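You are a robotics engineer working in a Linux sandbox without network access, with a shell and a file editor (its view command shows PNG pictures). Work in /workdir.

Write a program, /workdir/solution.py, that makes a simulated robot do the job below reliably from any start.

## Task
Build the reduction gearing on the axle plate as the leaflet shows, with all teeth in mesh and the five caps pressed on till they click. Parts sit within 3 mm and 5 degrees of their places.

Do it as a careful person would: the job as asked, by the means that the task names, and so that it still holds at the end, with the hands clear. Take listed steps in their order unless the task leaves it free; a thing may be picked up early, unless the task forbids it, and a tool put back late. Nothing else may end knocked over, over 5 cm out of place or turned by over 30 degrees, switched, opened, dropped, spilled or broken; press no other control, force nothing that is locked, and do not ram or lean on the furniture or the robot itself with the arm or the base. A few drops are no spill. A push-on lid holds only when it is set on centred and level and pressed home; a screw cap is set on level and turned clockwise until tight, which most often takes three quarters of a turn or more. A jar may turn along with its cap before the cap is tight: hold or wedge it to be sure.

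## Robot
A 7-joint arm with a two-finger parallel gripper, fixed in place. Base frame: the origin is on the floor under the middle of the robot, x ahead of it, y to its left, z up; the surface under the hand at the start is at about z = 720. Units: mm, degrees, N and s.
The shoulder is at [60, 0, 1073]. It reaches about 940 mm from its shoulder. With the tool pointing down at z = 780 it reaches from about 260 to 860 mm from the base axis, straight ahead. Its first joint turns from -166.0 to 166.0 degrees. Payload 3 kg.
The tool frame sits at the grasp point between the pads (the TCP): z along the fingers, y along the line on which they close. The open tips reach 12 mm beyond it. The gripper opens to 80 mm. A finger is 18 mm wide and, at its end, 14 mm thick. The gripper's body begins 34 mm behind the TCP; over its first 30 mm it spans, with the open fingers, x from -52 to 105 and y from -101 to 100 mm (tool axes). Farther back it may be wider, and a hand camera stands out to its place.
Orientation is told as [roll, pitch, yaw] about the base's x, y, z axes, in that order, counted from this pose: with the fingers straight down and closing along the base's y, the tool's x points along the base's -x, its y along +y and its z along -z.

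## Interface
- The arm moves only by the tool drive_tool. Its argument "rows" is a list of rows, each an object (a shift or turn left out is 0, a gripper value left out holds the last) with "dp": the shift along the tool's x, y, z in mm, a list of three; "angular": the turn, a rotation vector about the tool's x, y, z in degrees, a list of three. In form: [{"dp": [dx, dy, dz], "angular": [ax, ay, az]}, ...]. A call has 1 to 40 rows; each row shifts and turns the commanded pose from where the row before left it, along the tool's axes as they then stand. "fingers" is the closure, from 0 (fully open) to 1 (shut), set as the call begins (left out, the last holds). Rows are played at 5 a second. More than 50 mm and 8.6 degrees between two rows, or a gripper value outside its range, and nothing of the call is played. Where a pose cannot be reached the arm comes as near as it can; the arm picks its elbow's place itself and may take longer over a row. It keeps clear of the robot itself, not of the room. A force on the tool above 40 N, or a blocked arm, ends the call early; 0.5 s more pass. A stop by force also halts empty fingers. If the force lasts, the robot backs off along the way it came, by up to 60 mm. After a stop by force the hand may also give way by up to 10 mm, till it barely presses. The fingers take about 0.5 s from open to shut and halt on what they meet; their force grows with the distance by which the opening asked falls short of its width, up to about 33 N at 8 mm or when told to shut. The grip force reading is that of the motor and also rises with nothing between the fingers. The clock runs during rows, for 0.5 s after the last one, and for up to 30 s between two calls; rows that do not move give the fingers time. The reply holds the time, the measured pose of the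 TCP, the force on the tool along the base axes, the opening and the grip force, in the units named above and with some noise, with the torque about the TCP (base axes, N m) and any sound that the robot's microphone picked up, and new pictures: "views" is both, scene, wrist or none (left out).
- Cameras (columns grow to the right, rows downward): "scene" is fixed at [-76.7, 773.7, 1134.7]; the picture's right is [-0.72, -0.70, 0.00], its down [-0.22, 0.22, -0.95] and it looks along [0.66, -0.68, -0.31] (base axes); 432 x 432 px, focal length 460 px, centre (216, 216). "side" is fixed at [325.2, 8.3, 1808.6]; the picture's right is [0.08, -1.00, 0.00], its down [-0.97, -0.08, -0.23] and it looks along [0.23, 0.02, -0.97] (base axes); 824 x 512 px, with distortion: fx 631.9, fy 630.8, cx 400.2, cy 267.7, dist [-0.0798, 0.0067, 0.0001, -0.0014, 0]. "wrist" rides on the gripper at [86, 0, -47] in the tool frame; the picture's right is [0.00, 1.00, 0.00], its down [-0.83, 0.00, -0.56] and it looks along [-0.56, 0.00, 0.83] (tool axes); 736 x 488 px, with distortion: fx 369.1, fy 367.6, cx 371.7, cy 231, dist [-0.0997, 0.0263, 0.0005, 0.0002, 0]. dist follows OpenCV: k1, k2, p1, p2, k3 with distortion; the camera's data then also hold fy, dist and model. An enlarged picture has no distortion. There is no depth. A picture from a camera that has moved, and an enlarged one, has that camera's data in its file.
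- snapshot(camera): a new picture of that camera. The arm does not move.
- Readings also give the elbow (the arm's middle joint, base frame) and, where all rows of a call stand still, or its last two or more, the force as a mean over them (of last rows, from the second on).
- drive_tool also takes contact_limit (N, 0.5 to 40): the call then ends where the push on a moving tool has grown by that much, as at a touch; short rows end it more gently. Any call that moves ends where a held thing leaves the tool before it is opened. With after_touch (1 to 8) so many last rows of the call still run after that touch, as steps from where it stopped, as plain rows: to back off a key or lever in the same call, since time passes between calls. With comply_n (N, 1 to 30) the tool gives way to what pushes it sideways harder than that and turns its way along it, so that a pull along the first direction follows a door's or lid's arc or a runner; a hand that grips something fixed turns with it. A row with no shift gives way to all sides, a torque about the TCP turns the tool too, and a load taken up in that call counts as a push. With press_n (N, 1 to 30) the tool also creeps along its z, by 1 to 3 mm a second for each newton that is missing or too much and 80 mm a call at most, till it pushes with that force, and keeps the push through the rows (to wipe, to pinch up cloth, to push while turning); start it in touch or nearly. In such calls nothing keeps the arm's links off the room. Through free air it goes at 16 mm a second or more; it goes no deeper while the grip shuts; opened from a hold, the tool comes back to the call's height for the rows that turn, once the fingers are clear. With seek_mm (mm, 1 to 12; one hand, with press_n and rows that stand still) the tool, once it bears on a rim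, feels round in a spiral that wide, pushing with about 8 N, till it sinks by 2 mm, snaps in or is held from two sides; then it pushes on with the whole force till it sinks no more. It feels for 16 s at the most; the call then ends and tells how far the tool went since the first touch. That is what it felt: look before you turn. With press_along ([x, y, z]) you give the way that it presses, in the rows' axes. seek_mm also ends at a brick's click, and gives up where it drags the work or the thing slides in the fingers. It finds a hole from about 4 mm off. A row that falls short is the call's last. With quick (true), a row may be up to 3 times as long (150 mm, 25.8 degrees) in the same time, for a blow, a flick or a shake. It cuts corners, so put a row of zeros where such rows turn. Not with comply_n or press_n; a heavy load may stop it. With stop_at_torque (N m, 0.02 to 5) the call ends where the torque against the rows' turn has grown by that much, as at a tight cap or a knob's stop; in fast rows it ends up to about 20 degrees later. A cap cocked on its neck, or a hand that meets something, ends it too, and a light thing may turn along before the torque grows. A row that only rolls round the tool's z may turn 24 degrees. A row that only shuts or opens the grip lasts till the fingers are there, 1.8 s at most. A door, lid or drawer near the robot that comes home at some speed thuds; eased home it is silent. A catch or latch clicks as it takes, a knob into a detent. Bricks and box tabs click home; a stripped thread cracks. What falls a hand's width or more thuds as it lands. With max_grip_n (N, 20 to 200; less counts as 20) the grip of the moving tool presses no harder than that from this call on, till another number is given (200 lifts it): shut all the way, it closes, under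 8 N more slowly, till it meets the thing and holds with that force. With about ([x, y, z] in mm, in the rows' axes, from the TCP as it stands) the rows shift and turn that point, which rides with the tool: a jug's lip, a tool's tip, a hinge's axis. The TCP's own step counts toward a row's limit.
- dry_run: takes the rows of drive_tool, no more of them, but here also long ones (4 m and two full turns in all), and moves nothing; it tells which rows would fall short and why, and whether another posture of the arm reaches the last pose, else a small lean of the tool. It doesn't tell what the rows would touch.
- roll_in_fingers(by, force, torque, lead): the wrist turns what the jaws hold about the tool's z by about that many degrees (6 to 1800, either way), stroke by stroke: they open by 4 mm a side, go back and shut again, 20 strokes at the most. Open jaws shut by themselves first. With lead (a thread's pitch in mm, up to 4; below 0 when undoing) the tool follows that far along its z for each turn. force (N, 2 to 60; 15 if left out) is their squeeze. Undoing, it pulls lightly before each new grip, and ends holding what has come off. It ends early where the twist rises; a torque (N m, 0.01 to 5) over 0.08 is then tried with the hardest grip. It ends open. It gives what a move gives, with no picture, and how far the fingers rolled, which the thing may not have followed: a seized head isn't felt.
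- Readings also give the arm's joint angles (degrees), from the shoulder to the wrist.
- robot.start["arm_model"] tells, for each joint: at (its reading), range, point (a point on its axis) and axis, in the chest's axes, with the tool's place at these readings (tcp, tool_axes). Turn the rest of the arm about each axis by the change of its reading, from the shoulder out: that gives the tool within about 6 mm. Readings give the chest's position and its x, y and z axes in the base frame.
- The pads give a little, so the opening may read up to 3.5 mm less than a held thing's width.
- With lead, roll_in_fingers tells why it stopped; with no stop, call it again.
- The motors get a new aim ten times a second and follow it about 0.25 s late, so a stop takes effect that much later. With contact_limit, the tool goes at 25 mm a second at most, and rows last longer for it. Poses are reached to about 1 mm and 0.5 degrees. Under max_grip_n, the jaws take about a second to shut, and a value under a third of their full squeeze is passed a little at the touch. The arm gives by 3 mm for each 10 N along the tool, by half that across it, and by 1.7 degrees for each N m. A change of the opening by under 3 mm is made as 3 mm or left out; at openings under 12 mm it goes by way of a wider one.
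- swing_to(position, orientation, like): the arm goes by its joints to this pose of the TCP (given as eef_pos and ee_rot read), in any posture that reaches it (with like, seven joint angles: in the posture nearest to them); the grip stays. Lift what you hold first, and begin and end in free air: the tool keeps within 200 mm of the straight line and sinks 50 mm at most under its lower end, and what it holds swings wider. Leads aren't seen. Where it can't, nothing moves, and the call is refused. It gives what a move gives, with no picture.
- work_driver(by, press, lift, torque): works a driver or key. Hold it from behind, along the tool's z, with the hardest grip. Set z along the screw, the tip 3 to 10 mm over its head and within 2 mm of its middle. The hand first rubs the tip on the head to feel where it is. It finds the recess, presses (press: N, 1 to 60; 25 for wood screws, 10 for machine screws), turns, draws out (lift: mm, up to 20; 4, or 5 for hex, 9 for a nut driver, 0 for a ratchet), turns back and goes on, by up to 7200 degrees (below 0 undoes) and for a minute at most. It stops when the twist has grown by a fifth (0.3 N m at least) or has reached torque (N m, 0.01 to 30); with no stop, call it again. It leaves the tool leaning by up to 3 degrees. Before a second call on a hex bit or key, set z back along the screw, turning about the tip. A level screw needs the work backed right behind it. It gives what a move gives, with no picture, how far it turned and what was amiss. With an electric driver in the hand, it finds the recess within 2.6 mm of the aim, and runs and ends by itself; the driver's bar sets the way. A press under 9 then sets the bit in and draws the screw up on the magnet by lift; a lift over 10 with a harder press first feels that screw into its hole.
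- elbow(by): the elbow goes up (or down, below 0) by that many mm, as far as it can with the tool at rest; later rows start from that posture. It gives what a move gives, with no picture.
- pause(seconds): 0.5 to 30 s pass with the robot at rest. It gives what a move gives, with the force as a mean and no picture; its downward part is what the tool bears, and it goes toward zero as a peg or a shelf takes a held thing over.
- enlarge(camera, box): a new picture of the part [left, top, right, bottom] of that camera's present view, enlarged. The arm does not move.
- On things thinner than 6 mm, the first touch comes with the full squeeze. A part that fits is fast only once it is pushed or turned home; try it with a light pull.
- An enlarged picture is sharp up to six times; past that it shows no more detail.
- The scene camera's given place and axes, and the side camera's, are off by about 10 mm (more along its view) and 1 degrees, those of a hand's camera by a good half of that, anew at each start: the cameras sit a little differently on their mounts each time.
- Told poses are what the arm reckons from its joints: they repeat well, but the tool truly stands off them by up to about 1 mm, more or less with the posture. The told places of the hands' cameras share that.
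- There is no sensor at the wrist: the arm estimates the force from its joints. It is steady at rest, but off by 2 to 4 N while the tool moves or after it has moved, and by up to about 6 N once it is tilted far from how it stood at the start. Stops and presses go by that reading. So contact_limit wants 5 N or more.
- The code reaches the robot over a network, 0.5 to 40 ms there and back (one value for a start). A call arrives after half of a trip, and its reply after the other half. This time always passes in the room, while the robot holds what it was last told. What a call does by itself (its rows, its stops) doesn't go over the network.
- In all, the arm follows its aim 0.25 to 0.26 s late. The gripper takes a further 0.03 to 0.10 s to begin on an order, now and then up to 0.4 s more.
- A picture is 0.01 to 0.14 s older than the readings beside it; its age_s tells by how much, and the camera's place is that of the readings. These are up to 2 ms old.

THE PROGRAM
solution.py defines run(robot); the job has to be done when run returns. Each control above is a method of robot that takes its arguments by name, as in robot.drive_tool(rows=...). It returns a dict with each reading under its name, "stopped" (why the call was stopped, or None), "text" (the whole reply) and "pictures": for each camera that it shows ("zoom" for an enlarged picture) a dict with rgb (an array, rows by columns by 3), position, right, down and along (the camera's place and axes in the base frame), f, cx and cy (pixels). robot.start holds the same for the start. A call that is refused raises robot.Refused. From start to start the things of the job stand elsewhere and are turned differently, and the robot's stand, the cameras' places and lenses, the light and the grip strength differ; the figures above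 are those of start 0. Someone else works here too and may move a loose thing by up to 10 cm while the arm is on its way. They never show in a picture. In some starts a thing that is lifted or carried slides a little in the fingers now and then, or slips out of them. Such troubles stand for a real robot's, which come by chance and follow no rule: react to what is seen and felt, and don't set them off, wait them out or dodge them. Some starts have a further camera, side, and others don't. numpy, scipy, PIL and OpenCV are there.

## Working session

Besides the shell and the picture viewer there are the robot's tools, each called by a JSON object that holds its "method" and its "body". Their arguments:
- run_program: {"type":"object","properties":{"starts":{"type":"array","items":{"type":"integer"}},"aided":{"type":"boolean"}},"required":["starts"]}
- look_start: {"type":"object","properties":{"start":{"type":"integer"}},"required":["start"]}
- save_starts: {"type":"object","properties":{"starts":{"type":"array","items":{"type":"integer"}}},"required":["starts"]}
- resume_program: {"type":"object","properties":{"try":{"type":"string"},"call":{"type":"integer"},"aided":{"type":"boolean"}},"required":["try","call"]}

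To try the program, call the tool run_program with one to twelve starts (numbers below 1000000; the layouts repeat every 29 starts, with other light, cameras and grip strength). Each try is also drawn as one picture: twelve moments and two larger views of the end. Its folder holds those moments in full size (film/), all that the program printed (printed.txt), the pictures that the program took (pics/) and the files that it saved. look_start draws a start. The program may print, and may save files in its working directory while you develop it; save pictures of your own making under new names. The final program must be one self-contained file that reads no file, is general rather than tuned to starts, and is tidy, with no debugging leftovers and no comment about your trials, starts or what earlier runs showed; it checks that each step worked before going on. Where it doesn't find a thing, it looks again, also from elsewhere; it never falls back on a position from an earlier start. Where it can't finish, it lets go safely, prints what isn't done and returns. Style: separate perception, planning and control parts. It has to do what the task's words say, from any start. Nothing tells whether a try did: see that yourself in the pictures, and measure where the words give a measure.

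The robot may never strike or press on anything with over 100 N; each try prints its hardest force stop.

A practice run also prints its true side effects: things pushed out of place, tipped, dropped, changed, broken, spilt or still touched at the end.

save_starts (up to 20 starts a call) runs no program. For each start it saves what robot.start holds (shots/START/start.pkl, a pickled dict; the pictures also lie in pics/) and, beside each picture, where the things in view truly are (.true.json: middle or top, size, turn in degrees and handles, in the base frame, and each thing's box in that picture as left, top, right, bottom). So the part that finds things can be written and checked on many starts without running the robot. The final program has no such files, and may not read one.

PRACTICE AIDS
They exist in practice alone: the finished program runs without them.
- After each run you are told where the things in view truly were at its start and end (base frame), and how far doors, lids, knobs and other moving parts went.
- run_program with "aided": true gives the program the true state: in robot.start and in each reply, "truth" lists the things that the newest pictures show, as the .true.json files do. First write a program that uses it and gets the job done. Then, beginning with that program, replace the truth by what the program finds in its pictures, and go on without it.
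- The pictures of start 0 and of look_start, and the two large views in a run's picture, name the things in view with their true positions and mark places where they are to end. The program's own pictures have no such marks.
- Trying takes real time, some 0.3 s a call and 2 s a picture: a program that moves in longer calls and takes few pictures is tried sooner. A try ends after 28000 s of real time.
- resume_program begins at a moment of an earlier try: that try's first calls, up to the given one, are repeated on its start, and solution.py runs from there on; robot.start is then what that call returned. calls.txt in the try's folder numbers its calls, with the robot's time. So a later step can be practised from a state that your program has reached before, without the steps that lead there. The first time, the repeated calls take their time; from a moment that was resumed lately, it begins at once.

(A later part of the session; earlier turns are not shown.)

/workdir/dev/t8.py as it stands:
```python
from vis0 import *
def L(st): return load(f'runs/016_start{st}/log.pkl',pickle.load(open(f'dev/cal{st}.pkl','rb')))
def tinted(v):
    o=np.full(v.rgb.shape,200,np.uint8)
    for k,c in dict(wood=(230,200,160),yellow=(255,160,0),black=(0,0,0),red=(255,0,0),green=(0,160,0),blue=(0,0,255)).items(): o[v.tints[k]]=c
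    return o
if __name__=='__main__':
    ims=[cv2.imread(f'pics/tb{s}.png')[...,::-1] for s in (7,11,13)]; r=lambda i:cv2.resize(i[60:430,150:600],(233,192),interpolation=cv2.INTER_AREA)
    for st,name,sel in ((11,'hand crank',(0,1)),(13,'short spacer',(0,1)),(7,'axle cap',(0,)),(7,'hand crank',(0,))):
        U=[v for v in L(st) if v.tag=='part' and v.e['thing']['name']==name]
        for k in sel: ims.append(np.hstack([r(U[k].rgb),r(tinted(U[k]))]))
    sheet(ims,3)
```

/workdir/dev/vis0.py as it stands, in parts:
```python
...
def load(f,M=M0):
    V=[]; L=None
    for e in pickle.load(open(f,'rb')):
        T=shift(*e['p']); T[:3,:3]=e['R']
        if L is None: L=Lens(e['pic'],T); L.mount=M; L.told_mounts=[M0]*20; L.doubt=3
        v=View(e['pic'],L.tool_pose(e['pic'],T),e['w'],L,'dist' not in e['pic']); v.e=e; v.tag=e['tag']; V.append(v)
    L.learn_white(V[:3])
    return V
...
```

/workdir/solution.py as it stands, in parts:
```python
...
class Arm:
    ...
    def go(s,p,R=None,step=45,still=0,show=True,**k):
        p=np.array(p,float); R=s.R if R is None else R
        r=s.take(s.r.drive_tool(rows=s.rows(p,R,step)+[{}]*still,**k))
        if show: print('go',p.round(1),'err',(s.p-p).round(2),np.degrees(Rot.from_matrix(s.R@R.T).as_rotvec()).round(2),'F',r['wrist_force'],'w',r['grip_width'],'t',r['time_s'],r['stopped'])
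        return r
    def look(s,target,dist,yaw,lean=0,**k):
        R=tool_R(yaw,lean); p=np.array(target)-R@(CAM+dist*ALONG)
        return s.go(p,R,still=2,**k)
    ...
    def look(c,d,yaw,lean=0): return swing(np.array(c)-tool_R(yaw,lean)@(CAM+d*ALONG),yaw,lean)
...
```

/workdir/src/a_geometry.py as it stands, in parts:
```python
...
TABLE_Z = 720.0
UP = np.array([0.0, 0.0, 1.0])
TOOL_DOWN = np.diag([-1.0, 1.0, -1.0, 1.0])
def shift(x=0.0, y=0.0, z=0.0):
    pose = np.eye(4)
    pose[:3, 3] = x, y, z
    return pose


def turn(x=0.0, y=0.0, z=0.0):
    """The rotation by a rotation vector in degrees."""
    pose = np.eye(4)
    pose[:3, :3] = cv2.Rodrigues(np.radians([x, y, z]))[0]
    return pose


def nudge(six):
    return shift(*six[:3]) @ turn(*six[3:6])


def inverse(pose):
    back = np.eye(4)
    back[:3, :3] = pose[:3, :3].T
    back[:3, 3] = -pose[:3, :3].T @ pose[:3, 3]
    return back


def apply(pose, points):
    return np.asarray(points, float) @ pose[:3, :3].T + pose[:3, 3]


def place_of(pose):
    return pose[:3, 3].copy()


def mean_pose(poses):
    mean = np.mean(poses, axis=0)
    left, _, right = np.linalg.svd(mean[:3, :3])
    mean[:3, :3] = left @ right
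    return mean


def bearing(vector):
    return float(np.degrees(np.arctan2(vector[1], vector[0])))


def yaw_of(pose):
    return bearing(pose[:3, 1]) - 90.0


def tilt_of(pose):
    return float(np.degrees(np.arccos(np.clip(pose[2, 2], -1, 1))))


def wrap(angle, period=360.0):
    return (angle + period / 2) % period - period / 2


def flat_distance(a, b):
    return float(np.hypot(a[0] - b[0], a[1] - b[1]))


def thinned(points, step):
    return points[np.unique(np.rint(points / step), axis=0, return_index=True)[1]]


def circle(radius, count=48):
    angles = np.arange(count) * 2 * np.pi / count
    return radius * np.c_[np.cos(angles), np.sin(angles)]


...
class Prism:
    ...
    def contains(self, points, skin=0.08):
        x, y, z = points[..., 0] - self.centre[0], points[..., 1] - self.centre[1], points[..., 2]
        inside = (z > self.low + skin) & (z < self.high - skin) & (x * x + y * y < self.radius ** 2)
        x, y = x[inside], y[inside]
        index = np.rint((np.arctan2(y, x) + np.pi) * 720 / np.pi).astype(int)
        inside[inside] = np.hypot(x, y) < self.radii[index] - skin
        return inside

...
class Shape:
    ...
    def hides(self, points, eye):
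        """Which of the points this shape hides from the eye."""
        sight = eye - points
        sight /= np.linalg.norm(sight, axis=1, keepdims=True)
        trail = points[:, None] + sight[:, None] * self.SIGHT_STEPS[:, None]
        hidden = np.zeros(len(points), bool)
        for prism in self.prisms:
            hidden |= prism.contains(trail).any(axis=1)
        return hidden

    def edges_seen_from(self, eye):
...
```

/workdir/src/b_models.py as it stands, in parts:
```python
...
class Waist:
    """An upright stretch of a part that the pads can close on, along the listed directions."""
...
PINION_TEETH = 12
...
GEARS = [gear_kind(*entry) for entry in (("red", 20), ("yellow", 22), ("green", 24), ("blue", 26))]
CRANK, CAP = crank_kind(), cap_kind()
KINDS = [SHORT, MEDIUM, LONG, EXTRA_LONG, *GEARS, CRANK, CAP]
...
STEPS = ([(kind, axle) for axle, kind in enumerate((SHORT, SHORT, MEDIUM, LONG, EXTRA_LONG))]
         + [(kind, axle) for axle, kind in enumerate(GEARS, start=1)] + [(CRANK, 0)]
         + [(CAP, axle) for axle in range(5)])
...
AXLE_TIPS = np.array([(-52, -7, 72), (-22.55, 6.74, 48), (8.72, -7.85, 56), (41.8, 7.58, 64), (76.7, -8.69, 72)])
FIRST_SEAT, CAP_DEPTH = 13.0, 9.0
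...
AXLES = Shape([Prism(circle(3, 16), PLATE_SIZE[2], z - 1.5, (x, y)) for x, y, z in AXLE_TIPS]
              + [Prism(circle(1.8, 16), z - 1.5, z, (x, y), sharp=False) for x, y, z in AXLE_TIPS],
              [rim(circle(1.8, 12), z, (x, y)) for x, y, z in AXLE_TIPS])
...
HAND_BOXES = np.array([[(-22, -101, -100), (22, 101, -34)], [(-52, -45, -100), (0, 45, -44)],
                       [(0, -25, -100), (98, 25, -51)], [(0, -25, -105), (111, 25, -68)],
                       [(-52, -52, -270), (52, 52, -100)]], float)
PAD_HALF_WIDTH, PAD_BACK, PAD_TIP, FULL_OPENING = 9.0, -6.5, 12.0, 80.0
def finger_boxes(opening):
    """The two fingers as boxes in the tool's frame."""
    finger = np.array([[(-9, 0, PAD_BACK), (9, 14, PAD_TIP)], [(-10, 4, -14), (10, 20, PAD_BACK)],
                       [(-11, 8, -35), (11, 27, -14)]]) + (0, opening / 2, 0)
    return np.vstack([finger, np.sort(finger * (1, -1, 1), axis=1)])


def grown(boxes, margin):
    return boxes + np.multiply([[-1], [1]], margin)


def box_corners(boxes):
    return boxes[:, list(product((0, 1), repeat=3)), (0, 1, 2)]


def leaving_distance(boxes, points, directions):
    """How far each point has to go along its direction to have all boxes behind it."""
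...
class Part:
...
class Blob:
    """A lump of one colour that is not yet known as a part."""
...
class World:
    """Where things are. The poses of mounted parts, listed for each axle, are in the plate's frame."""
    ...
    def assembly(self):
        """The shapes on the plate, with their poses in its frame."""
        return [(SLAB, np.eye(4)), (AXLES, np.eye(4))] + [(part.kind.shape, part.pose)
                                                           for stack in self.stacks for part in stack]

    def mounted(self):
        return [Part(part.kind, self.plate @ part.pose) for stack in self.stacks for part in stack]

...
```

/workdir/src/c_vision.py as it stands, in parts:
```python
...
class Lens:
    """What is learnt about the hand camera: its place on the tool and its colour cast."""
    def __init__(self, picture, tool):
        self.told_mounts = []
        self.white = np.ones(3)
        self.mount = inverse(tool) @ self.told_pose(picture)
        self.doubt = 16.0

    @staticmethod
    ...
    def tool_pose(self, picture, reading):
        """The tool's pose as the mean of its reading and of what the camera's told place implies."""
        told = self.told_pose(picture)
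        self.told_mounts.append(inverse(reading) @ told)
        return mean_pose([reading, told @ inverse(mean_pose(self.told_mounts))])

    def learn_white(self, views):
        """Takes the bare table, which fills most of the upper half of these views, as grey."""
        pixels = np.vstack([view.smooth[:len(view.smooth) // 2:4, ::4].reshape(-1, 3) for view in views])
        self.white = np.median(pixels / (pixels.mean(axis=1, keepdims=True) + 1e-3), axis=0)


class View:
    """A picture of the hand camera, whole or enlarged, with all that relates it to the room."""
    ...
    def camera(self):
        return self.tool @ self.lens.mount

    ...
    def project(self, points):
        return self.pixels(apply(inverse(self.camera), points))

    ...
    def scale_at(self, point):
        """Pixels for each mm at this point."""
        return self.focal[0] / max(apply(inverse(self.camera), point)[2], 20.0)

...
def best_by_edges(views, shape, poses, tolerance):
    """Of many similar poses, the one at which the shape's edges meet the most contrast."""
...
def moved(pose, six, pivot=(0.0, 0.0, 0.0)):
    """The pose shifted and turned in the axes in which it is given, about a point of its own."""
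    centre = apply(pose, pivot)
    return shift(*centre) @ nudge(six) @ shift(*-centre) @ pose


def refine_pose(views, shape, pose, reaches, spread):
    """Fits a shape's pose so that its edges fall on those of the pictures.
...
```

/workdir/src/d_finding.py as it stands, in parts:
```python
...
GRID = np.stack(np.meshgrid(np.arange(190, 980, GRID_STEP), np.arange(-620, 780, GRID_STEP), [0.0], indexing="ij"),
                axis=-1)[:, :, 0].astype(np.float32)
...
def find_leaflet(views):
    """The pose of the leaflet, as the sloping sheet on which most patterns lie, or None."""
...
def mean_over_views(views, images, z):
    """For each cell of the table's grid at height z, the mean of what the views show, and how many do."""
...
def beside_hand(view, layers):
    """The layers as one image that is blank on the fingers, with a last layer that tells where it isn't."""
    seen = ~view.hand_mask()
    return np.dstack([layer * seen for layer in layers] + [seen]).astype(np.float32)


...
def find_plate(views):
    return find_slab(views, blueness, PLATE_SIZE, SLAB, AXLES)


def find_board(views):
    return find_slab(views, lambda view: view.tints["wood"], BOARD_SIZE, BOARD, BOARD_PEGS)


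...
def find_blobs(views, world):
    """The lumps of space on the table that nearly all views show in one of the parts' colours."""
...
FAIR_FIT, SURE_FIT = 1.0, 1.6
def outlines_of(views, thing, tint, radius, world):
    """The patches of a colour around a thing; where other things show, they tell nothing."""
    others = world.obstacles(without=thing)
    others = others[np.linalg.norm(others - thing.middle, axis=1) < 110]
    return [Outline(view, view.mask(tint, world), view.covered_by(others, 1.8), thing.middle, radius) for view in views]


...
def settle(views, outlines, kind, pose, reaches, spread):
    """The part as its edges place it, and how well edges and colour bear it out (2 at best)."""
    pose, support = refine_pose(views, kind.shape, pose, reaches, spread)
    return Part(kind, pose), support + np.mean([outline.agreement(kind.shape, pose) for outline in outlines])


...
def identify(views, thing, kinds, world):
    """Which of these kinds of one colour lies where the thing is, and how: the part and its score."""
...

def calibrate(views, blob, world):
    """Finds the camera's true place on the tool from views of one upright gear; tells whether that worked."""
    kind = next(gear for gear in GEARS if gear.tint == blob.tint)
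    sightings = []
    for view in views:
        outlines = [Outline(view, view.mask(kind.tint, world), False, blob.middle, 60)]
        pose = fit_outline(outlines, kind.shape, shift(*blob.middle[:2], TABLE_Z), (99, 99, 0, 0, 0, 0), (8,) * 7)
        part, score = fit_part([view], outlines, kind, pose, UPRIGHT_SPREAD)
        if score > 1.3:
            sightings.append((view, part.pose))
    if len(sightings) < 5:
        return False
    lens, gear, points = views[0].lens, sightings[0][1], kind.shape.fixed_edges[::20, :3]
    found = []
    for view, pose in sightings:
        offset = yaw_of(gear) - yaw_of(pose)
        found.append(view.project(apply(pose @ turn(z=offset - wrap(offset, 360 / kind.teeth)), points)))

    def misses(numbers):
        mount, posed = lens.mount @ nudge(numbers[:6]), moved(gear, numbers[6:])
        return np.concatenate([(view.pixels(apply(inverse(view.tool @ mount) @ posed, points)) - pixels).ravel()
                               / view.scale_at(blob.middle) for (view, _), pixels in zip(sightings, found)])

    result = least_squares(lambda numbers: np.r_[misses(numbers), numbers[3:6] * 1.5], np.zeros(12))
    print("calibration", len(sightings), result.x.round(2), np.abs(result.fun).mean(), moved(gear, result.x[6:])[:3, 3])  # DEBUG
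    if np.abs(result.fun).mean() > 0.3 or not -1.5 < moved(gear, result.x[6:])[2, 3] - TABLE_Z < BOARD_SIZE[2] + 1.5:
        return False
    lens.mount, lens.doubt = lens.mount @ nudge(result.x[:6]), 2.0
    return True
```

View /workdir/pics/a.png

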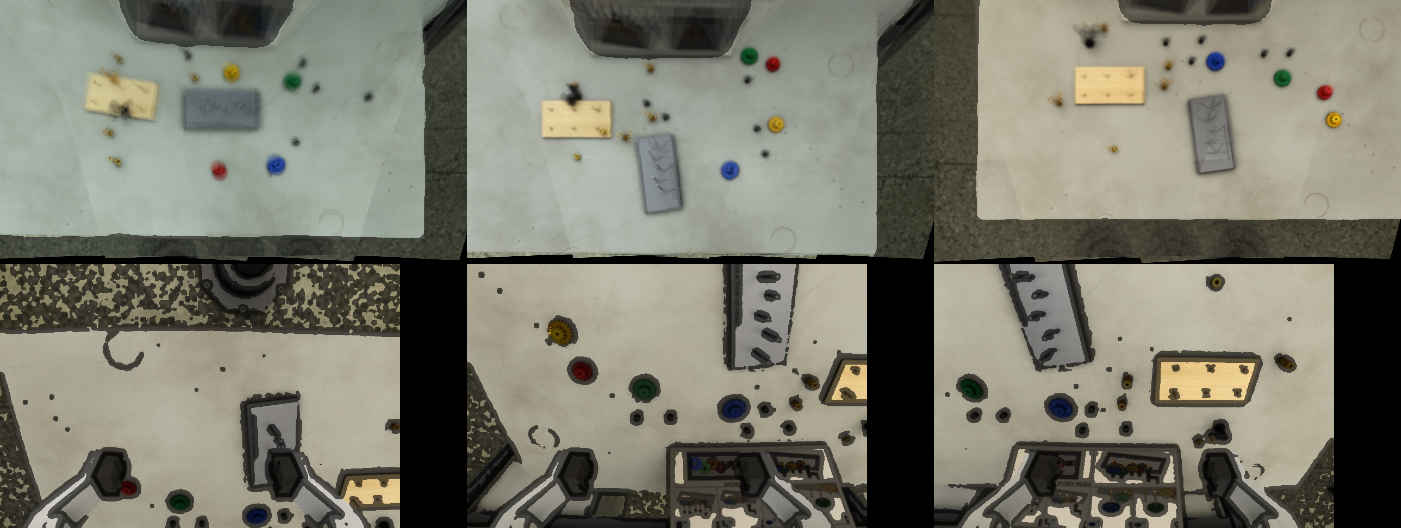

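```bash
cd /workdir && python - <<'EOF'
p='/workdir/src/a_geometry.py'; s=open(p).read()
s=s.replace('''        trail = points[:, None] + sight[:, None] * self.SIGHT_STEPS[:, None]
        hidden = np.zeros(len(points), bool)
        for prism in self.prisms:
            hidden |= prism.contains(trail).any(axis=1)
        return hidden
''','''        near = np.linalg.norm(np.cross(self.middle - points, sight), axis=1) < self.radius + 3
        trail = points[near, None] + sight[near, None] * self.SIGHT_STEPS[:, None]
        hidden = np.zeros(len(points), bool)
        for prism in self.prisms:
            hidden[near] |= prism.contains(trail).any(axis=1)
        return hidden
''')
s+='''

class Group:
    """Shapes, each with its pose, that are fitted as one. Screens only hide them."""

    def __init__(self, members, screens=(), middle=None):
        self.members, self.screens = list(members), list(screens)
        self.middle = apply(members[0][1], members[0][0].middle) if middle is None else middle

    def edges_seen_from(self, eye):
        edges = []
        for shape, pose in self.members:
            own = shape.edges_seen_from(apply(inverse(pose), eye))
            edges.append(np.hstack([apply(pose, own[:, :3]), own[:, 3:] @ pose[:3, :3].T]))
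        edges = np.vstack(edges)
        for shape, pose in self.members + self.screens:
            edges = edges[~shape.hides(apply(inverse(pose), edges[:, :3]), apply(inverse(pose), eye))]
        return edges
'''
open(p,'w').write(s)
EOF
cat >> src/d_finding.py <<'EOF'


def nearby(pose, pivot, x=(0,), y=(0,), z=(0,), pitch=(0,), yaw=(0,)):
    return [moved(pose, (*numbers[:3], 0, *numbers[3:]), pivot) for numbers in product(x, y, z, pitch, yaw)]


def span(limit, step):
    return np.arange(-limit, limit + step / 2, step)


def track_plate(views, world, axle, doubt, screens=()):
    """The plate's pose, sought up to doubt mm from where it was and truest at this axle, and its support."""
    screens = [(shape, inverse(world.plate) @ pose) for shape, pose in screens]
    slab, *raised = world.assembly()
    pivot, pose = AXLE_TIPS[axle], world.plate
    whole = Group([slab, *raised], screens, pivot)
    while doubt > 1:
        step = doubt / 4
        trials = nearby(pose, pivot, x=span(doubt, step), y=span(doubt, step), yaw=span(doubt / 2, step / 1.5))
        pose, doubt = best_by_edges(views, whole, trials, step * 0.7), step * 1.2
    pose = refine_pose(views, whole, pose, (1.2, 0.8), (2, 2, 0.4, 0, 0, 1))[0]
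    pose = refine_pose(views, Group(raised, screens, pivot), pose, (0.7, 0.5), (0.6, 0.6, 0.2, 0, 0, 0.3))[0]
    return pose, refine_pose(views, whole, pose, (0.8,), (0.1, 0.1, 0.1, 0, 0, 0.1))[1]


def track_loose(view, part, world):
    """A loose part as this view shows it near its known pose, and its score."""
    outlines = outlines_of([view], part, part.kind.tint, part.kind.shape.radius + 12, world)
    trials = nearby(part.pose, (0, 0, 0), x=span(3, 0.5), y=span(3, 0.5))
    pose = best_by_edges([view], part.kind.shape, trials, 0.4)
    return settle([view], outlines, part.kind, pose, (0.9, 0.6, 0.5), (2, 2, 0, 0, 0, 3 if part.kind.teeth else 0))


def screened(kind, pose, world):
    """A part at this pose, as far as the plate's things leave it to be seen."""
    screens = [(shape, inverse(pose) @ world.plate @ placed) for shape, placed in world.assembly()]
    return Group([(kind.shape, np.eye(4))], screens)


def track_held(view, kind, grip, world):
    """How an upright part sits in the fingers, in which it may have slid or tipped, and the support."""
    pose = view.tool @ grip
    group = screened(kind, pose, world)
    pivot = apply(inverse(grip), (0, 0, 6))
    trials = [view.tool @ trial for trial in nearby(grip, pivot, z=span(9, 0.5))]
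    pose = best_by_edges([view], group, trials, 0.3)
    spread = (0.5, 0.5, 2, 0.7, 0.7, 2 if kind.teeth else 0)
    pose, support = refine_pose([view], group, pose, (1.0, 0.7, 0.5, 0.4), spread)
    return inverse(view.tool) @ pose, support


def track_seated(view, kind, pose, world):
    """A part on its axle, sought up and down from this pose in the plate's frame, and its support."""
    pose = world.plate @ pose
    group = screened(kind, pose, world)
    trials = nearby(pose, (0, 0, 0), z=span(8, 0.5) + 4, yaw=span(6, 1.5) if kind.teeth else (0,))
    pose = best_by_edges([view], group, trials, 0.35)
    pose, support = refine_pose([view], group, pose, (0.8, 0.5), (0.2, 0.2, 1, 0, 0, 2 if kind.teeth else 0))
    return inverse(world.plate) @ pose, support
EOF
cat > src/e_planning.py <<'EOF'
from d_finding import *  # BUILD


# ======================================================================================
# Planning
# ======================================================================================

CLEAR_Z = TABLE_Z + 92.0


def attitude(heading, lean=0.0):
    """The tool pointing down with its camera looking along the heading, then leant towards that heading."""
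    return turn(z=heading) @ turn(y=-lean) @ TOOL_DOWN


def raised(pose, height):
    return shift(z=height) @ pose


class Kinematics:
    """The arm's joints, as the robot describes them."""

    STRAIGHTEST_ELBOW = 31.0

    def __init__(self, start):
        model = start["arm_model"]
        chest, tool = shift(*start["chest position"]), shift(*model["tcp"])
        chest[:3, :3], tool[:3, :3] = np.transpose(start["chest axes"]), np.transpose(model["tool_axes"])
        self.at, self.tool = np.array(model["at"]), mean_pose([chest @ tool])
        self.points, self.axes = apply(chest, model["point"]), np.array(model["axis"]) @ chest[:3, :3].T
        self.shoulder = self.points[1]
        self.low, self.high = (np.array(model["range"]) + (8, -8)).T
        self.low[3] = self.STRAIGHTEST_ELBOW

    def forward(self, angles):
        """The tool's pose, and a point on each joint's axis and that axis."""
        motion, points, axes = np.eye(4), [], []
        for point, axis, change in zip(self.points, self.axes, angles - self.at):
            points.append(apply(motion, point))
            axes.append(motion[:3, :3] @ axis)
            motion = motion @ shift(*point) @ turn(*axis * change) @ shift(*-point)
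        return motion @ self.tool, np.array(points), np.array(axes)

    def azimuth(self, point):
        return bearing(point - self.shoulder)

    def may_reach(self, tool):
        """A quick test of the distance from the shoulder to the wrist."""
        x, y, z = apply(inverse(tool), self.shoulder)
        return np.hypot(np.hypot(x, y) - 88, z + 207) < 718.3

    def posture(self, tool):
        """Joint angles, with the elbow up, that give this pose; None if there are none."""
        if not self.may_reach(tool):
            return None
        azimuth = self.azimuth(place_of(tool))
        roll = wrap(azimuth - yaw_of(tool) + 45) - 45
        angles = np.array([azimuth, 30, 0, 110, 0, 40, roll])
        freedom = np.array([1, 1, 0.15, 1, 1, 1, 1])
        for _ in range(60):
            pose, points, axes = self.forward(angles)
            twist = cv2.Rodrigues(tool[:3, :3] @ pose[:3, :3].T)[0].ravel()
            error = np.r_[place_of(tool) - place_of(pose), 200 * twist]
            if np.linalg.norm(error) < 0.5:
                return angles
            slopes = np.hstack([np.cross(axes, place_of(pose) - points), 200 * axes]).T * freedom
            step = np.degrees(freedom * (slopes.T @ np.linalg.solve(slopes @ slopes.T + 20 * np.eye(6), error)))
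            angles = (angles + step / max(1.0, np.abs(step).max() / 15)).clip(self.low, self.high)
        return None


@dataclass(eq=False)
class Grasp:
    """A way to hold a part: its pose in the tool's frame, and whether it can go on its axle so."""
    kind: Kind
    waist: Waist
    grip: np.ndarray
    opening: float
    direct: bool

    @property
    def points(self):
        return apply(self.grip, self.kind.shape.surface)


def way_out(tool):
    """The direction nearest to up in which open fingers slide off what lies between them."""
    direction = UP - tool[:3, 1] * tool[2, 1]
    return direction / np.linalg.norm(direction)


def hand_boxes(openings, margin):
    fingers = [grown(finger_boxes(opening), (margin, margin, min(margin, 1.0))) for opening in openings]
    return np.vstack(fingers + [grown(HAND_BOXES, margin + 1.5)])


def pad_contact(waist, grip):
    """The length over which a waist lies well within the pads."""
    heights = np.arange(waist.low + 0.25, waist.high, 0.5)
    x, _, z = apply(grip, np.c_[np.tile(waist.centre, (len(heights), 1)), heights]).T
    depth = np.minimum.reduce([PAD_HALF_WIDTH - np.abs(x), PAD_TIP - z, z - PAD_BACK])
    return float((depth / 3).clip(0, 1).sum() / 2)


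def meshing_spin(place, teeth, mate, mate_teeth):
    """A spin at which teeth at this place fall into the gaps of the mate, whose pose is given."""
    towards = bearing(place - place_of(mate))
    return towards + 180 - (180 - (towards - yaw_of(mate)) * mate_teeth) / teeth


def best_release(grasp):
    """The lean at which a held part is best let go on the table: its cost, the lean and the tool's height."""
    leans = np.arange(-88, 60, 2.0)
    down = np.c_[np.sin(np.radians(leans)), 0 * leans, np.cos(np.radians(leans))]
    part = (grasp.points @ down.T).max(axis=0)
    hand = (box_corners(hand_boxes([grasp.opening], 1.0)).reshape(-1, 3) @ down.T).max(axis=0)
    drop, rise = (hand - part).clip(0), -down @ grasp.grip[:3, 2]
    tilt = np.degrees(np.arccos((np.abs(rise) if grasp.kind.reversible else rise).clip(-1, 1)))
    shape = grasp.kind.shape
    unsteady = tilt / np.degrees(np.arctan2(shape.prisms[0].radius, shape.surface[:, 2].mean()))
    on_its_side = 40 + np.abs(tilt - 90) / 3
    cost = np.where(unsteady < 0.93, 14 * unsteady ** 2, on_its_side) + drop * (0.3 + 0.08 * drop) + 0.01 * np.abs(leans)
    best = np.argmin(cost)
    return cost[best], leans[best], max(part[best], hand[best])


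class Planner:
    """Chooses poses and ways for the hand that the arm reaches and that keep it clear of things."""

    def __init__(self, kinematics, world, lens):
        self.kinematics, self.world, self.lens = kinematics, world, lens

    def obstacles_near(self, point, without=None):
        points = self.world.obstacles(without)
        distances = np.linalg.norm(points[:, :2] - point[:2], axis=1)
        return np.vstack([points[distances < 65], thinned(points[(distances >= 65) & (distances < 330)], 5.0)])

    def lift_over_floor(self, tool, boxes):
        corners = apply(tool, box_corners(boxes).reshape(-1, 3))
        return float((self.world.floor(corners, 1.0) - corners[:, 2]).max())

    @staticmethod
    def lift_over_points(tool, boxes, points):
        """How far the hand has to be drawn out from this pose to have a free way from there on."""
        sinking = -tool[:3, :3].T @ way_out(tool)
        return float(leaving_distance(boxes, apply(inverse(tool), points), sinking).max(initial=-np.inf))

    def lift_for_travel(self, tool, held=None):
        """How far this pose lies under the height at which hand and part pass over everything."""
        corners = box_corners(hand_boxes([FULL_OPENING], 0)).reshape(-1, 3)
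        corners = apply(tool, corners if held is None else np.vstack([corners, held.points]))
        return float((np.maximum(self.world.floor(corners, 14.0), CLEAR_Z) - corners[:, 2]).max())

    def above(self, tool, held=None):
        return raised(tool, max(0.0, self.lift_for_travel(tool, held)))

    def posture(self, tool, obstacles):
        """The arm's posture at this pose if its wrist and forearm are clear there, else None."""
        angles = self.kinematics.posture(tool)
        if angles is None:
            return None
        joints = self.kinematics.forward(angles)[1]
        for centre in np.linspace(joints[5], joints[3], 9)[:4]:
            gap = np.linalg.norm(obstacles - centre, axis=1).min(initial=np.inf)
            if min(gap, centre[2] - self.world.floor(centre, 50)) < 72:
                return None
        return angles

    def route(self, angles, start, goal, held):
        """Poses from start to goal along the joints' own way, raised where that dips or nears the leaflet."""
        ends = np.array([angles, self.kinematics.posture(goal)], float)
        count = int(np.abs(ends[1] - ends[0]).max() / 6) + 2
        poses = [start, *(self.kinematics.forward(between)[0] for between in np.linspace(*ends, count)[1:-1]), goal]
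        lifts = ndimage.maximum_filter1d([max(0.0, self.lift_for_travel(pose, held)) for pose in poses], 3)
        return [raised(pose, lift) for pose, lift in zip(poses, lifts)] + [goal]

    def survey_poses(self, offset):
        """Poses high over the table from which every place in reach shows at least twice."""
        poses = []
        for ring, (radius, lean) in enumerate(((340, -20), (500, -14), (600, 10))):
            azimuths = np.array([-42, -14, 14, 42]) + offset
            for azimuth in azimuths[::-1] if ring % 2 == 0 else azimuths:
                poses.append(shift(*self.kinematics.shoulder[:2], TABLE_Z + 310) @ turn(z=azimuth)
                             @ shift(radius) @ attitude(-0.4 * azimuth, lean))
        return poses

    def look_pose(self, point, heading, lean, distance=180.0, aside=0.0):
        """The nearest pose at travelling height from which the camera looks at the point like this, or None."""
        for further in range(0, 140, 10):
            sight = apply(self.lens.mount, (aside, 0, distance + further))
            tool = shift(*point) @ attitude(heading, lean) @ shift(*-sight)
            if self.lift_for_travel(tool) <= 0 and self.kinematics.may_reach(tool):
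                return tool
        return None

    def calibration_poses(self, point):
        azimuth, obstacles = self.kinematics.azimuth(point), self.obstacles_near(point)
        stands = ((-90, 0, 200, 0), (0, 0, 200, -110), (0, 0, 200, 110), (0, 18, 230, 0), (0, -15, 320, 0),
                  (90, 0, 200, 0), (180, 0, 200, -90), (180, 0, 200, 90), (180, -30, 200, 0))
        poses = [self.look_pose(point, azimuth + heading, *rest) for heading, *rest in stands]
        return [pose for pose in poses if pose is not None and self.posture(pose, obstacles) is not None]

    def next_look(self, thing, earlier):
        """A pose from which the thing shows free of others, and from another side than in the earlier views."""
        point = thing.middle
        azimuth, obstacles = self.kinematics.azimuth(point), self.obstacles_near(point, thing)
        radius = np.percentile(np.linalg.norm(thing.points - point, axis=1), 95) + 5
        options = []
        for heading, lean in product(range(-100, 200, 20), (-20, 0, 16, 28)):
            tool = self.look_pose(point, azimuth + heading, lean)
            if tool is not None:
                sight = (tool @ self.lens.mount)[:3, 2]
                crowd = (np.linalg.norm(np.cross(obstacles - point, sight), axis=1) < radius).sum()
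                sameness = sum(max(0.0, sight @ view.camera[:3, 2] - 0.72) for view in earlier)
                options.append((np.log1p(crowd) + 25 * sameness + 0.02 * abs(lean) + 0.004 * abs(heading), tool))
        options.sort(key=lambda option: option[0])
        return next((tool for _, tool in options if self.posture(tool, obstacles) is not None), None)

    def spins(self, kind, axle):
        """The spins in the plate's frame with which a part may go on its axle."""
        place = AXLE_TIPS[axle]
        if not kind.teeth:
            return np.arange(0, 360, 10.0)
        if kind is CRANK:
            wheel = self.world.stacks[axle + 1][-1]
            return [wrap(meshing_spin(place, kind.teeth, wheel.pose, wheel.kind.teeth), 360 / kind.teeth)]
        driver = self.world.seat(CRANK, 0) if axle == 1 else self.world.stacks[axle - 1][-1].pose
        return meshing_spin(place, kind.teeth, driver, PINION_TEETH) + np.arange(kind.teeth) * 360 / kind.teeth

    def mounting(self, grasp, axle):
        """The held part's home in the plate's frame, spun so that the hand has room and a view; or None."""
        tip = apply(self.world.plate, AXLE_TIPS[axle])
        obstacles, openings = self.obstacles_near(tip), (grasp.waist.width, grasp.waist.width + 9)
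        beside = obstacles[np.linalg.norm(obstacles[:, :2] - tip[:2], axis=1) > 4]
        options = []
        for spin in self.spins(grasp.kind, axle):
            home = self.world.seat(grasp.kind, axle) @ turn(z=spin)
            tool = self.lowest_on_axle(self.world.plate @ home @ inverse(grasp.grip), axle)
            margin = next((margin for margin in (5, 3, 1.2)
                           if self.lift_over_points(tool, hand_boxes(openings, margin), beside) < 0.8), None)
            if margin is not None:
                sight = place_of(raised(tool, 25) @ self.lens.mount) - tip
                in_sight = np.linalg.norm(np.cross(beside - tip, sight), axis=1) < 7 * np.linalg.norm(sight)
                hidden = (in_sight & (beside[:, 2] > tip[2])).sum()
                askew = abs(wrap(yaw_of(tool) - yaw_of(self.world.plate), 180))
                twisted = abs(wrap(yaw_of(tool) - self.kinematics.azimuth(tip) - 45))
                options.append((8 / margin + 0.4 * np.log1p(hidden) + askew / 40 + (twisted / 130) ** 6, home, tool))
        options.sort(key=lambda option: option[0])
        return next((home for _, home, tool in options if self.workable(tool, obstacles, grasp)), None)

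    def lowest_on_axle(self, tool, axle):
        """The pose, raised if the hand's body would meet the axle's tip."""
        lowest = apply(self.world.plate, AXLE_TIPS[axle])[2] + HAND_BOXES[0, 1, 2] + 3.5
        return raised(tool, max(0.0, lowest - tool[2, 3]))

    def workable(self, tool, obstacles, held):
        return all(self.posture(pose, obstacles) is not None for pose in (tool, self.above(tool, held)))

    @staticmethod
    def hand_attitudes(part, direct):
        """The ways to set the hand about a waist of the part, each with the least that it costs."""
        ways = []
        for waist in part.kind.waists[:1] if direct else part.kind.waists:
            middle = shift(*waist.centre, max(waist.high - 8, (waist.low + waist.high) / 2))
            for direction, pitch in product(waist.directions, [0] if direct else range(-180, 180, 4)):
                tool = part.pose @ middle @ attitude(direction - 90, pitch) @ shift(z=-(PAD_BACK + PAD_TIP) / 2)
                lean, roll = 180 - tilt_of(tool), np.degrees(np.arcsin(abs(tool[2, 1]) * 0.9999))
                if lean < 56 and roll < 32:
                    ways.append((0.04 * lean + 0.12 * roll, waist, tool))
        return sorted(ways, key=lambda way: way[0])

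    def grasps_along(self, part, waist, centred, direct, obstacles):
        """The grasps, with their costs, that this attitude of the hand allows as deep as it can go."""
        out = way_out(centred)
        for offset in [0] if direct else range(-12, 13, 3):
            start = shift(*np.cross(out, centred[:3, 1]) * offset) @ centred
            if not self.kinematics.may_reach(raised(start, 10)):
                continue
            closed = hand_boxes([waist.width + 2.5], 0.6)
            own = self.lift_over_points(start, closed, part.points) if part.kind.teeth else 0.0
            for gap, margin, tightness in ((9, 4, 0), (6, 2.5, 1), (3.5, 1.2, 3)):
                openings = (waist.width, waist.width + 2 * gap)
                floor = self.lift_over_floor(start, hand_boxes(openings, 1.0)) / out[2]
                lift = max(0.0, own, floor, self.lift_over_points(start, hand_boxes(openings, margin), obstacles))
                grasp = Grasp(part.kind, waist, inverse(shift(*out * lift) @ start) @ part.pose, openings[1], direct)
                contact = pad_contact(waist, grasp.grip)
                if contact > (4.5 if direct else 2.5):
                    yield tightness + 40 / contact + 0.03 * abs(offset), grasp
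                if lift <= max(0.0, own, floor):
                    break

    def grasp(self, part, axle, failed=()):
        """The best grasp that mounts the part or, failing that, lets it be set down in a better way; or None.

        Attitudes of the hand near the failed ones count as worse.
        """
        obstacles = self.obstacles_near(part.middle, part)
        azimuth = self.kinematics.azimuth(part.middle)
        for direct in (True, False):
            best, least = None, np.inf
            for base, waist, centred in self.hand_attitudes(part, direct):
                if base + 3 > least:
                    break
                base += 0.3 * (wrap(yaw_of(centred) - azimuth - 20) / 100) ** 2
                base += 3 * sum(np.trace(centred[:3, :3].T @ other[:3, :3]) > 2.8 for other in failed)
                if base + 3 > least:
                    continue
                for cost, grasp in self.grasps_along(part, waist, centred, direct, obstacles):
                    cost += base + (0 if direct else best_release(grasp)[0])
                    if (cost < least and self.workable(part.pose @ inverse(grasp.grip), obstacles, grasp)
                            and not (direct and part.kind is CRANK and self.mounting(grasp, axle) is None)):
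                        best, least = grasp, cost
            if best is not None:
                print("  grasp", direct, round(least, 1), best.opening, best.grip[:3, 3].round(1), round(180 - tilt_of(best.grip)), round(pad_contact(best.waist, best.grip), 1))  # DEBUG
                return best
        return None

    def setting_down(self, grasp, origin):
        """The tool's pose at which to let the held part go on a free spot of the table, or None."""
        _, lean, height = best_release(grasp)
        taken = KDTree(self.world.obstacles()[:, :2])
        spots = [self.kinematics.shoulder * (1, 1, 0) + apply(turn(z=azimuth), (radius, 0, TABLE_Z))
                 for radius, azimuth in product(range(380, 700, 25), range(-30, 48, 3))]
        spots = [spot for spot in spots if self.world.floor(spot, 45) == TABLE_Z]
        spots.sort(key=lambda spot: flat_distance(spot, origin) / 10 + abs(flat_distance(spot, self.kinematics.shoulder) - 540) / 8
                   - min(taken.query(spot[:2])[0], 110))
        boxes = hand_boxes([grasp.opening], 8)
        for spot in spots[:40]:
            obstacles = self.obstacles_near(spot)
            for heading in (0, 30, -30, 60, -60, 90, -90, 120, 150, 180):
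                tool = shift(*spot + UP * height) @ attitude(self.kinematics.azimuth(spot) + heading, lean)
                if self.lift_over_points(tool, boxes, obstacles) < 0 and self.workable(tool, obstacles, grasp):
                    return tool
        return None
EOF
cat > src/f_control.py <<'EOF'
from e_planning import *  # BUILD


# ======================================================================================
# Control
# ======================================================================================


class Setback(Exception):
    """A step didn't go as planned; it may be tried again after a new look."""


class Arm:
    """Moves the hand, keeps track of the commanded pose and of what is held, and takes pictures."""

    TOUCH_N = 6.0

    def __init__(self, robot):
        self.robot, self.held, self.sounds = robot, None, []
        self.note(robot.start)
        self.aim = self.tool.copy()
        self.whole_picture = robot.snapshot(camera="wrist")["pictures"]["wrist"]
        self.lens = Lens(self.whole_picture, self.tool)

    def note(self, reply):
        self.tool = shift(*reply["eef_pos"])
        self.tool[:3, :3] = Rotation.from_euler("xyz", reply["ee_rot"], degrees=True).as_matrix() @ TOOL_DOWN[:3, :3]
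        self.force, self.opening = np.array(reply["wrist_force"]), reply["grip_width"]
        self.angles = np.array(reply["joint angles"])
        if "heard" in reply:
            self.sounds.append(str(reply["heard"]))
        if self.held is not None and self.opening < self.held.waist.width - 4.5:
            name, self.held = self.held.kind.name, None
            raise Setback(f"the {name} is no longer between the fingers")

    def follow(self, poses, step=40.0, rest=0, **options):
        """Goes through the poses in straight lines and rests for some rows; tells whether it got there unstopped."""
        path = [self.aim]
        for goal in poses:
            start = path[-1]
            twist = Rotation.from_matrix(start[:3, :3].T @ goal[:3, :3]).as_rotvec(degrees=True)
            way = place_of(goal) - place_of(start)
            count = int(np.ceil(max(np.linalg.norm(way) / step, np.linalg.norm(twist) / min(8.0, step)) - 1e-6))
            path += [shift(*way * k / count) @ start @ turn(*twist * k / count) for k in range(1, count + 1)]
        path += [path[-1]] * max(rest, len(path) == 1)
        for first in range(0, len(path) - 1, 40):
            stretch = path[first:first + 41]
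            steps = [inverse(a) @ b for a, b in zip(stretch, stretch[1:])]
            reply = self.robot.drive_tool(rows=[
                {"dp": place_of(row).tolist(), "angular": Rotation.from_matrix(row[:3, :3]).as_rotvec(degrees=True).tolist()}
                for row in steps], **options)
            self.aim = self.reached(stretch, np.array(reply["eef_pos"])) if reply["stopped"] else stretch[-1]
            self.note(reply)
            if reply["stopped"]:
                return False
        return True

    @staticmethod
    def reached(path, place):
        """The pose on the path up to which the tool got."""
        fine = np.vstack([np.linspace(a, b, 40) for a, b in zip(path, path[1:])])
        return mean_pose([fine[np.argmin(np.linalg.norm(fine[:, :3, 3] - place, axis=1))]])

    def move(self, *poses, step=40.0, rest=0):
        if not self.follow(poses, step, rest):
            raise Setback("the hand was stopped on its way")

    def feel_towards(self, pose, step=2.0):
        """Goes slowly towards the pose till something is touched; tells whether it got there."""
        for _ in range(3):
            before = place_of(self.tool)
            if self.follow([pose], step, rest=1, contact_limit=self.TOUCH_N):
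                return True
            if np.linalg.norm(place_of(self.tool) - before) < 0.6:
                break
        return False

    def swing(self, pose, angles):
        """Takes this pose in this posture, which also sets the commanded pose anew."""
        orientation = Rotation.from_matrix((pose @ TOOL_DOWN)[:3, :3]).as_euler("xyz", degrees=True)
        try:
            reply = self.robot.swing_to(position=place_of(pose).tolist(), orientation=orientation.tolist(), like=angles.tolist())
        except self.robot.Refused as refusal:
            self.aim = self.tool.copy()
            raise Setback(f"the arm can't take a pose: {refusal}") from refusal
        self.aim = pose
        self.note(reply)
        if reply["stopped"]:
            self.aim = self.tool.copy()
            raise Setback("the arm was stopped in a swing")

    def open_to(self, opening):
        self.held = None
        self.follow([], rest=2, fingers=float(np.clip(1 - opening / FULL_OPENING, 0, 1)))

    def shut(self):
        self.follow([], rest=3, fingers=1.0)

    def wait(self, seconds):
        self.note(self.robot.pause(seconds=seconds))

    def view_of(self, picture, enlarged):
        return View(picture, self.lens.tool_pose(picture, self.tool), self.opening, self.lens, enlarged)

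    def snapshot(self):
        return self.view_of(self.robot.snapshot(camera="wrist")["pictures"]["wrist"], False)

    def zoom(self, point, height):
        """An enlarged picture that is so many mm high at this point."""
        whole = View(self.whole_picture, self.tool, self.opening, self.lens)
        size = np.minimum(whole.size, whole.size * max(height * whole.scale_at(point) / whole.size[1], 1 / 6))
        corner = (whole.project(point) - size / 2).clip(0, whole.size - size)
        reply = self.robot.enlarge(camera="wrist", box=[int(round(edge)) for edge in (*corner, *corner + size)])
        return self.view_of(reply["pictures"]["zoom"], True)
EOF
cat > src/g_job.py <<'EOF'
from f_control import *  # BUILD


# ======================================================================================
# The job
# ======================================================================================


class Scout:
    """Takes the camera round and keeps the model of the world up to date."""

    def __init__(self, arm, planner, world):
        self.arm, self.planner, self.world = arm, planner, world
        self.surveys = 0

    def travel(self, goal):
        """Takes the hand over everything to a pose at travelling height."""
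        arm, angles = self.arm, self.planner.kinematics.posture(goal)
        if angles is None:
            raise Setback("a pose is out of reach")
        arm.move(self.planner.above(arm.aim, arm.held), step=25)
        arm.move(*self.planner.route(arm.angles, arm.aim, goal, arm.held))
        arm.swing(goal, angles)

    def look_round(self):
        offset = (0, 7, -7)[self.surveys % 3]
        self.surveys += 1
        views = []
        for pose in self.planner.survey_poses(offset):
            self.travel(pose)
            views.append(self.arm.snapshot())
        return views

    def map_table(self, views):
        world = self.world
        leaflet, plate, board = find_leaflet(views), find_plate(views), find_board(views)
        if leaflet is not None:
            world.leaflet = leaflet
        if board is not None:
            world.board = board
        if plate is not None and (world.plate is None or np.abs(apply(plate, AXLE_TIPS) - apply(world.plate, AXLE_TIPS)).max() > 8):
            if any(world.stacks) and abs(wrap(yaw_of(plate) - yaw_of(world.plate))) > 90:
                plate = plate @ turn(z=180)
            world.plate = plate
        if world.plate is None:
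            raise Setback("the axle plate isn't seen")
        world.blobs = find_blobs(views, world)

    def calibrate(self):
        """Learns where the camera truly sits from the first gear that allows it."""
        gears = [blob for blob in self.world.blobs if blob.tint != "black" and len(blob.points) > 150]
        gears.sort(key=lambda blob: abs(np.hypot(*blob.middle[:2]) - 520) + 300 * (blob.tint == "yellow"))
        for blob in gears[:4]:
            views, point = [], np.r_[blob.middle[:2], TABLE_Z + 7]
            for pose in self.planner.calibration_poses(point):
                self.travel(pose)
                views.append(self.arm.zoom(point, 115))
            if calibrate(views, Blob(blob.tint, point[None]), self.world):
                return
        raise Setback("no gear shows well enough to calibrate the camera on")

    def survey(self, wanted):
        """Looks over the whole table, then closely at the plate and at lumps till the wanted kinds are found."""
        arm, world = self.arm, self.world
        arm.move(self.planner.above(arm.aim), step=25)
        arm.open_to(FULL_OPENING)
        views = self.look_round()
        if not arm.lens.calibrated:
            arm.lens.learn_white(views[4:])
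            self.map_table(views)
            self.calibrate()
            world.plate = None
        self.map_table(views)
        self.inspect_plate()
        world.blobs = find_blobs(views, world)
        world.loose = [part for part in world.loose if self.absorb_blobs(part)]
        for blob in sorted(world.blobs, key=lambda blob: -len(blob.points)):
            missing = [kind for kind in KINDS if wanted.count(kind) > sum(part.kind is kind for part in world.loose)]
            kinds = [kind for kind in missing if kind.tint == blob.tint and (len(blob.points) > 150 or not kind.teeth)]
            if blob in world.blobs and kinds:
                self.inspect(blob, kinds)
        world.blobs = []

    def absorb_blobs(self, part):
        """Drops the lumps that this part accounts for; tells whether there were any."""
        surface = KDTree(part.points)
        own = [blob for blob in self.world.blobs if np.median(surface.query(blob.points)[0]) < 4 + 4 * bool(part.kind.teeth)]
        self.world.blobs = [blob for blob in self.world.blobs if blob not in own]
        return any(blob.tint == part.kind.tint for blob in own)

    def look_at(self, thing, earlier, height):
        pose = self.planner.next_look(thing, earlier)
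        if pose is None:
            return []
        self.travel(pose)
        return [self.arm.zoom(thing.middle, height)]

    def inspect(self, blob, kinds):
        """Looks at a lump from several sides, and puts the part that it is into the world."""
        world, views, part, score = self.world, [], None, 0.0
        height = 100 if any(kind.teeth for kind in kinds) else 75
        for enough in (np.inf, 1.35, FAIR_FIT):
            views += self.look_at(blob, views, height)
            if len(views) > 1:
                part, score = identify(views, blob, kinds, world)
            if score > enough:
                break
        print("inspect", blob.tint, len(blob.points), blob.middle.round(), len(views), part and (part.kind.name, part.middle.round(1), round(part.pose[2, 3], 1), round(tilt_of(part.pose))), round(score, 2))  # DEBUG
        world.blobs = [other for other in world.blobs if other is not blob]
        if score > FAIR_FIT and all(np.linalg.norm(part.middle - other.middle) > 6 for other in world.loose + world.mounted()):
            part.pose = resting(part, world)
            world.loose.append(part)
            self.absorb_blobs(part)

    def inspect_plate(self):
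        world, views = self.world, []
        axles = Blob("steel", apply(world.plate, AXLES.surface))
        for _ in range(3):
            views += self.look_at(axles, views, 170)
        pose, support = track_plate(views, world, 2, 8.0)
        print("plate", pose[:3, 3].round(1), round(yaw_of(pose), 2), round(support, 2))  # DEBUG
        if support < 0.3:
            raise Setback("the axle plate doesn't show clearly")
        world.plate = pose


class Builder:
    """Does the leaflet's steps one by one, and checks each."""

    ATTEMPTS = 9

    def __init__(self, robot):
        self.arm, self.world = Arm(robot), World()
        self.planner = Planner(Kinematics(robot.start), self.world, self.arm.lens)
        self.scout = Scout(self.arm, self.planner, self.world)
        self.steps = list(STEPS)
        self.failed_grasps = []
        self.stale = True

    def build(self):
        while self.steps and self.do_step(*self.steps[0]):
            self.steps.pop(0)
        self.withdraw()
        for kind, axle in self.steps:
            print(f"Not done: the {kind.name} on axle {axle + 1}.")

    def do_step(self, kind, axle):
        self.failed_grasps = []
        for _ in range(self.ATTEMPTS):
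            print("STEP", kind.name, axle)  # DEBUG
            try:
                if self.arm.held is not None:
                    self.set_down()
                if self.attempt(kind, axle):
                    return True
            except Setback as setback:
                print(f"The {kind.name} for axle {axle + 1}: {setback}; looking again.")
                self.stale = True
        return False

    def attempt(self, kind, axle):
        """Mounts a part of this kind, or brings one into a better place; tells whether it is mounted."""
        world = self.world
        if self.stale or not any(part.kind is kind for part in world.loose):
            self.scout.survey([step[0] for step in self.steps])
            self.stale = False
        seat = world.plate @ world.seat(kind, axle)
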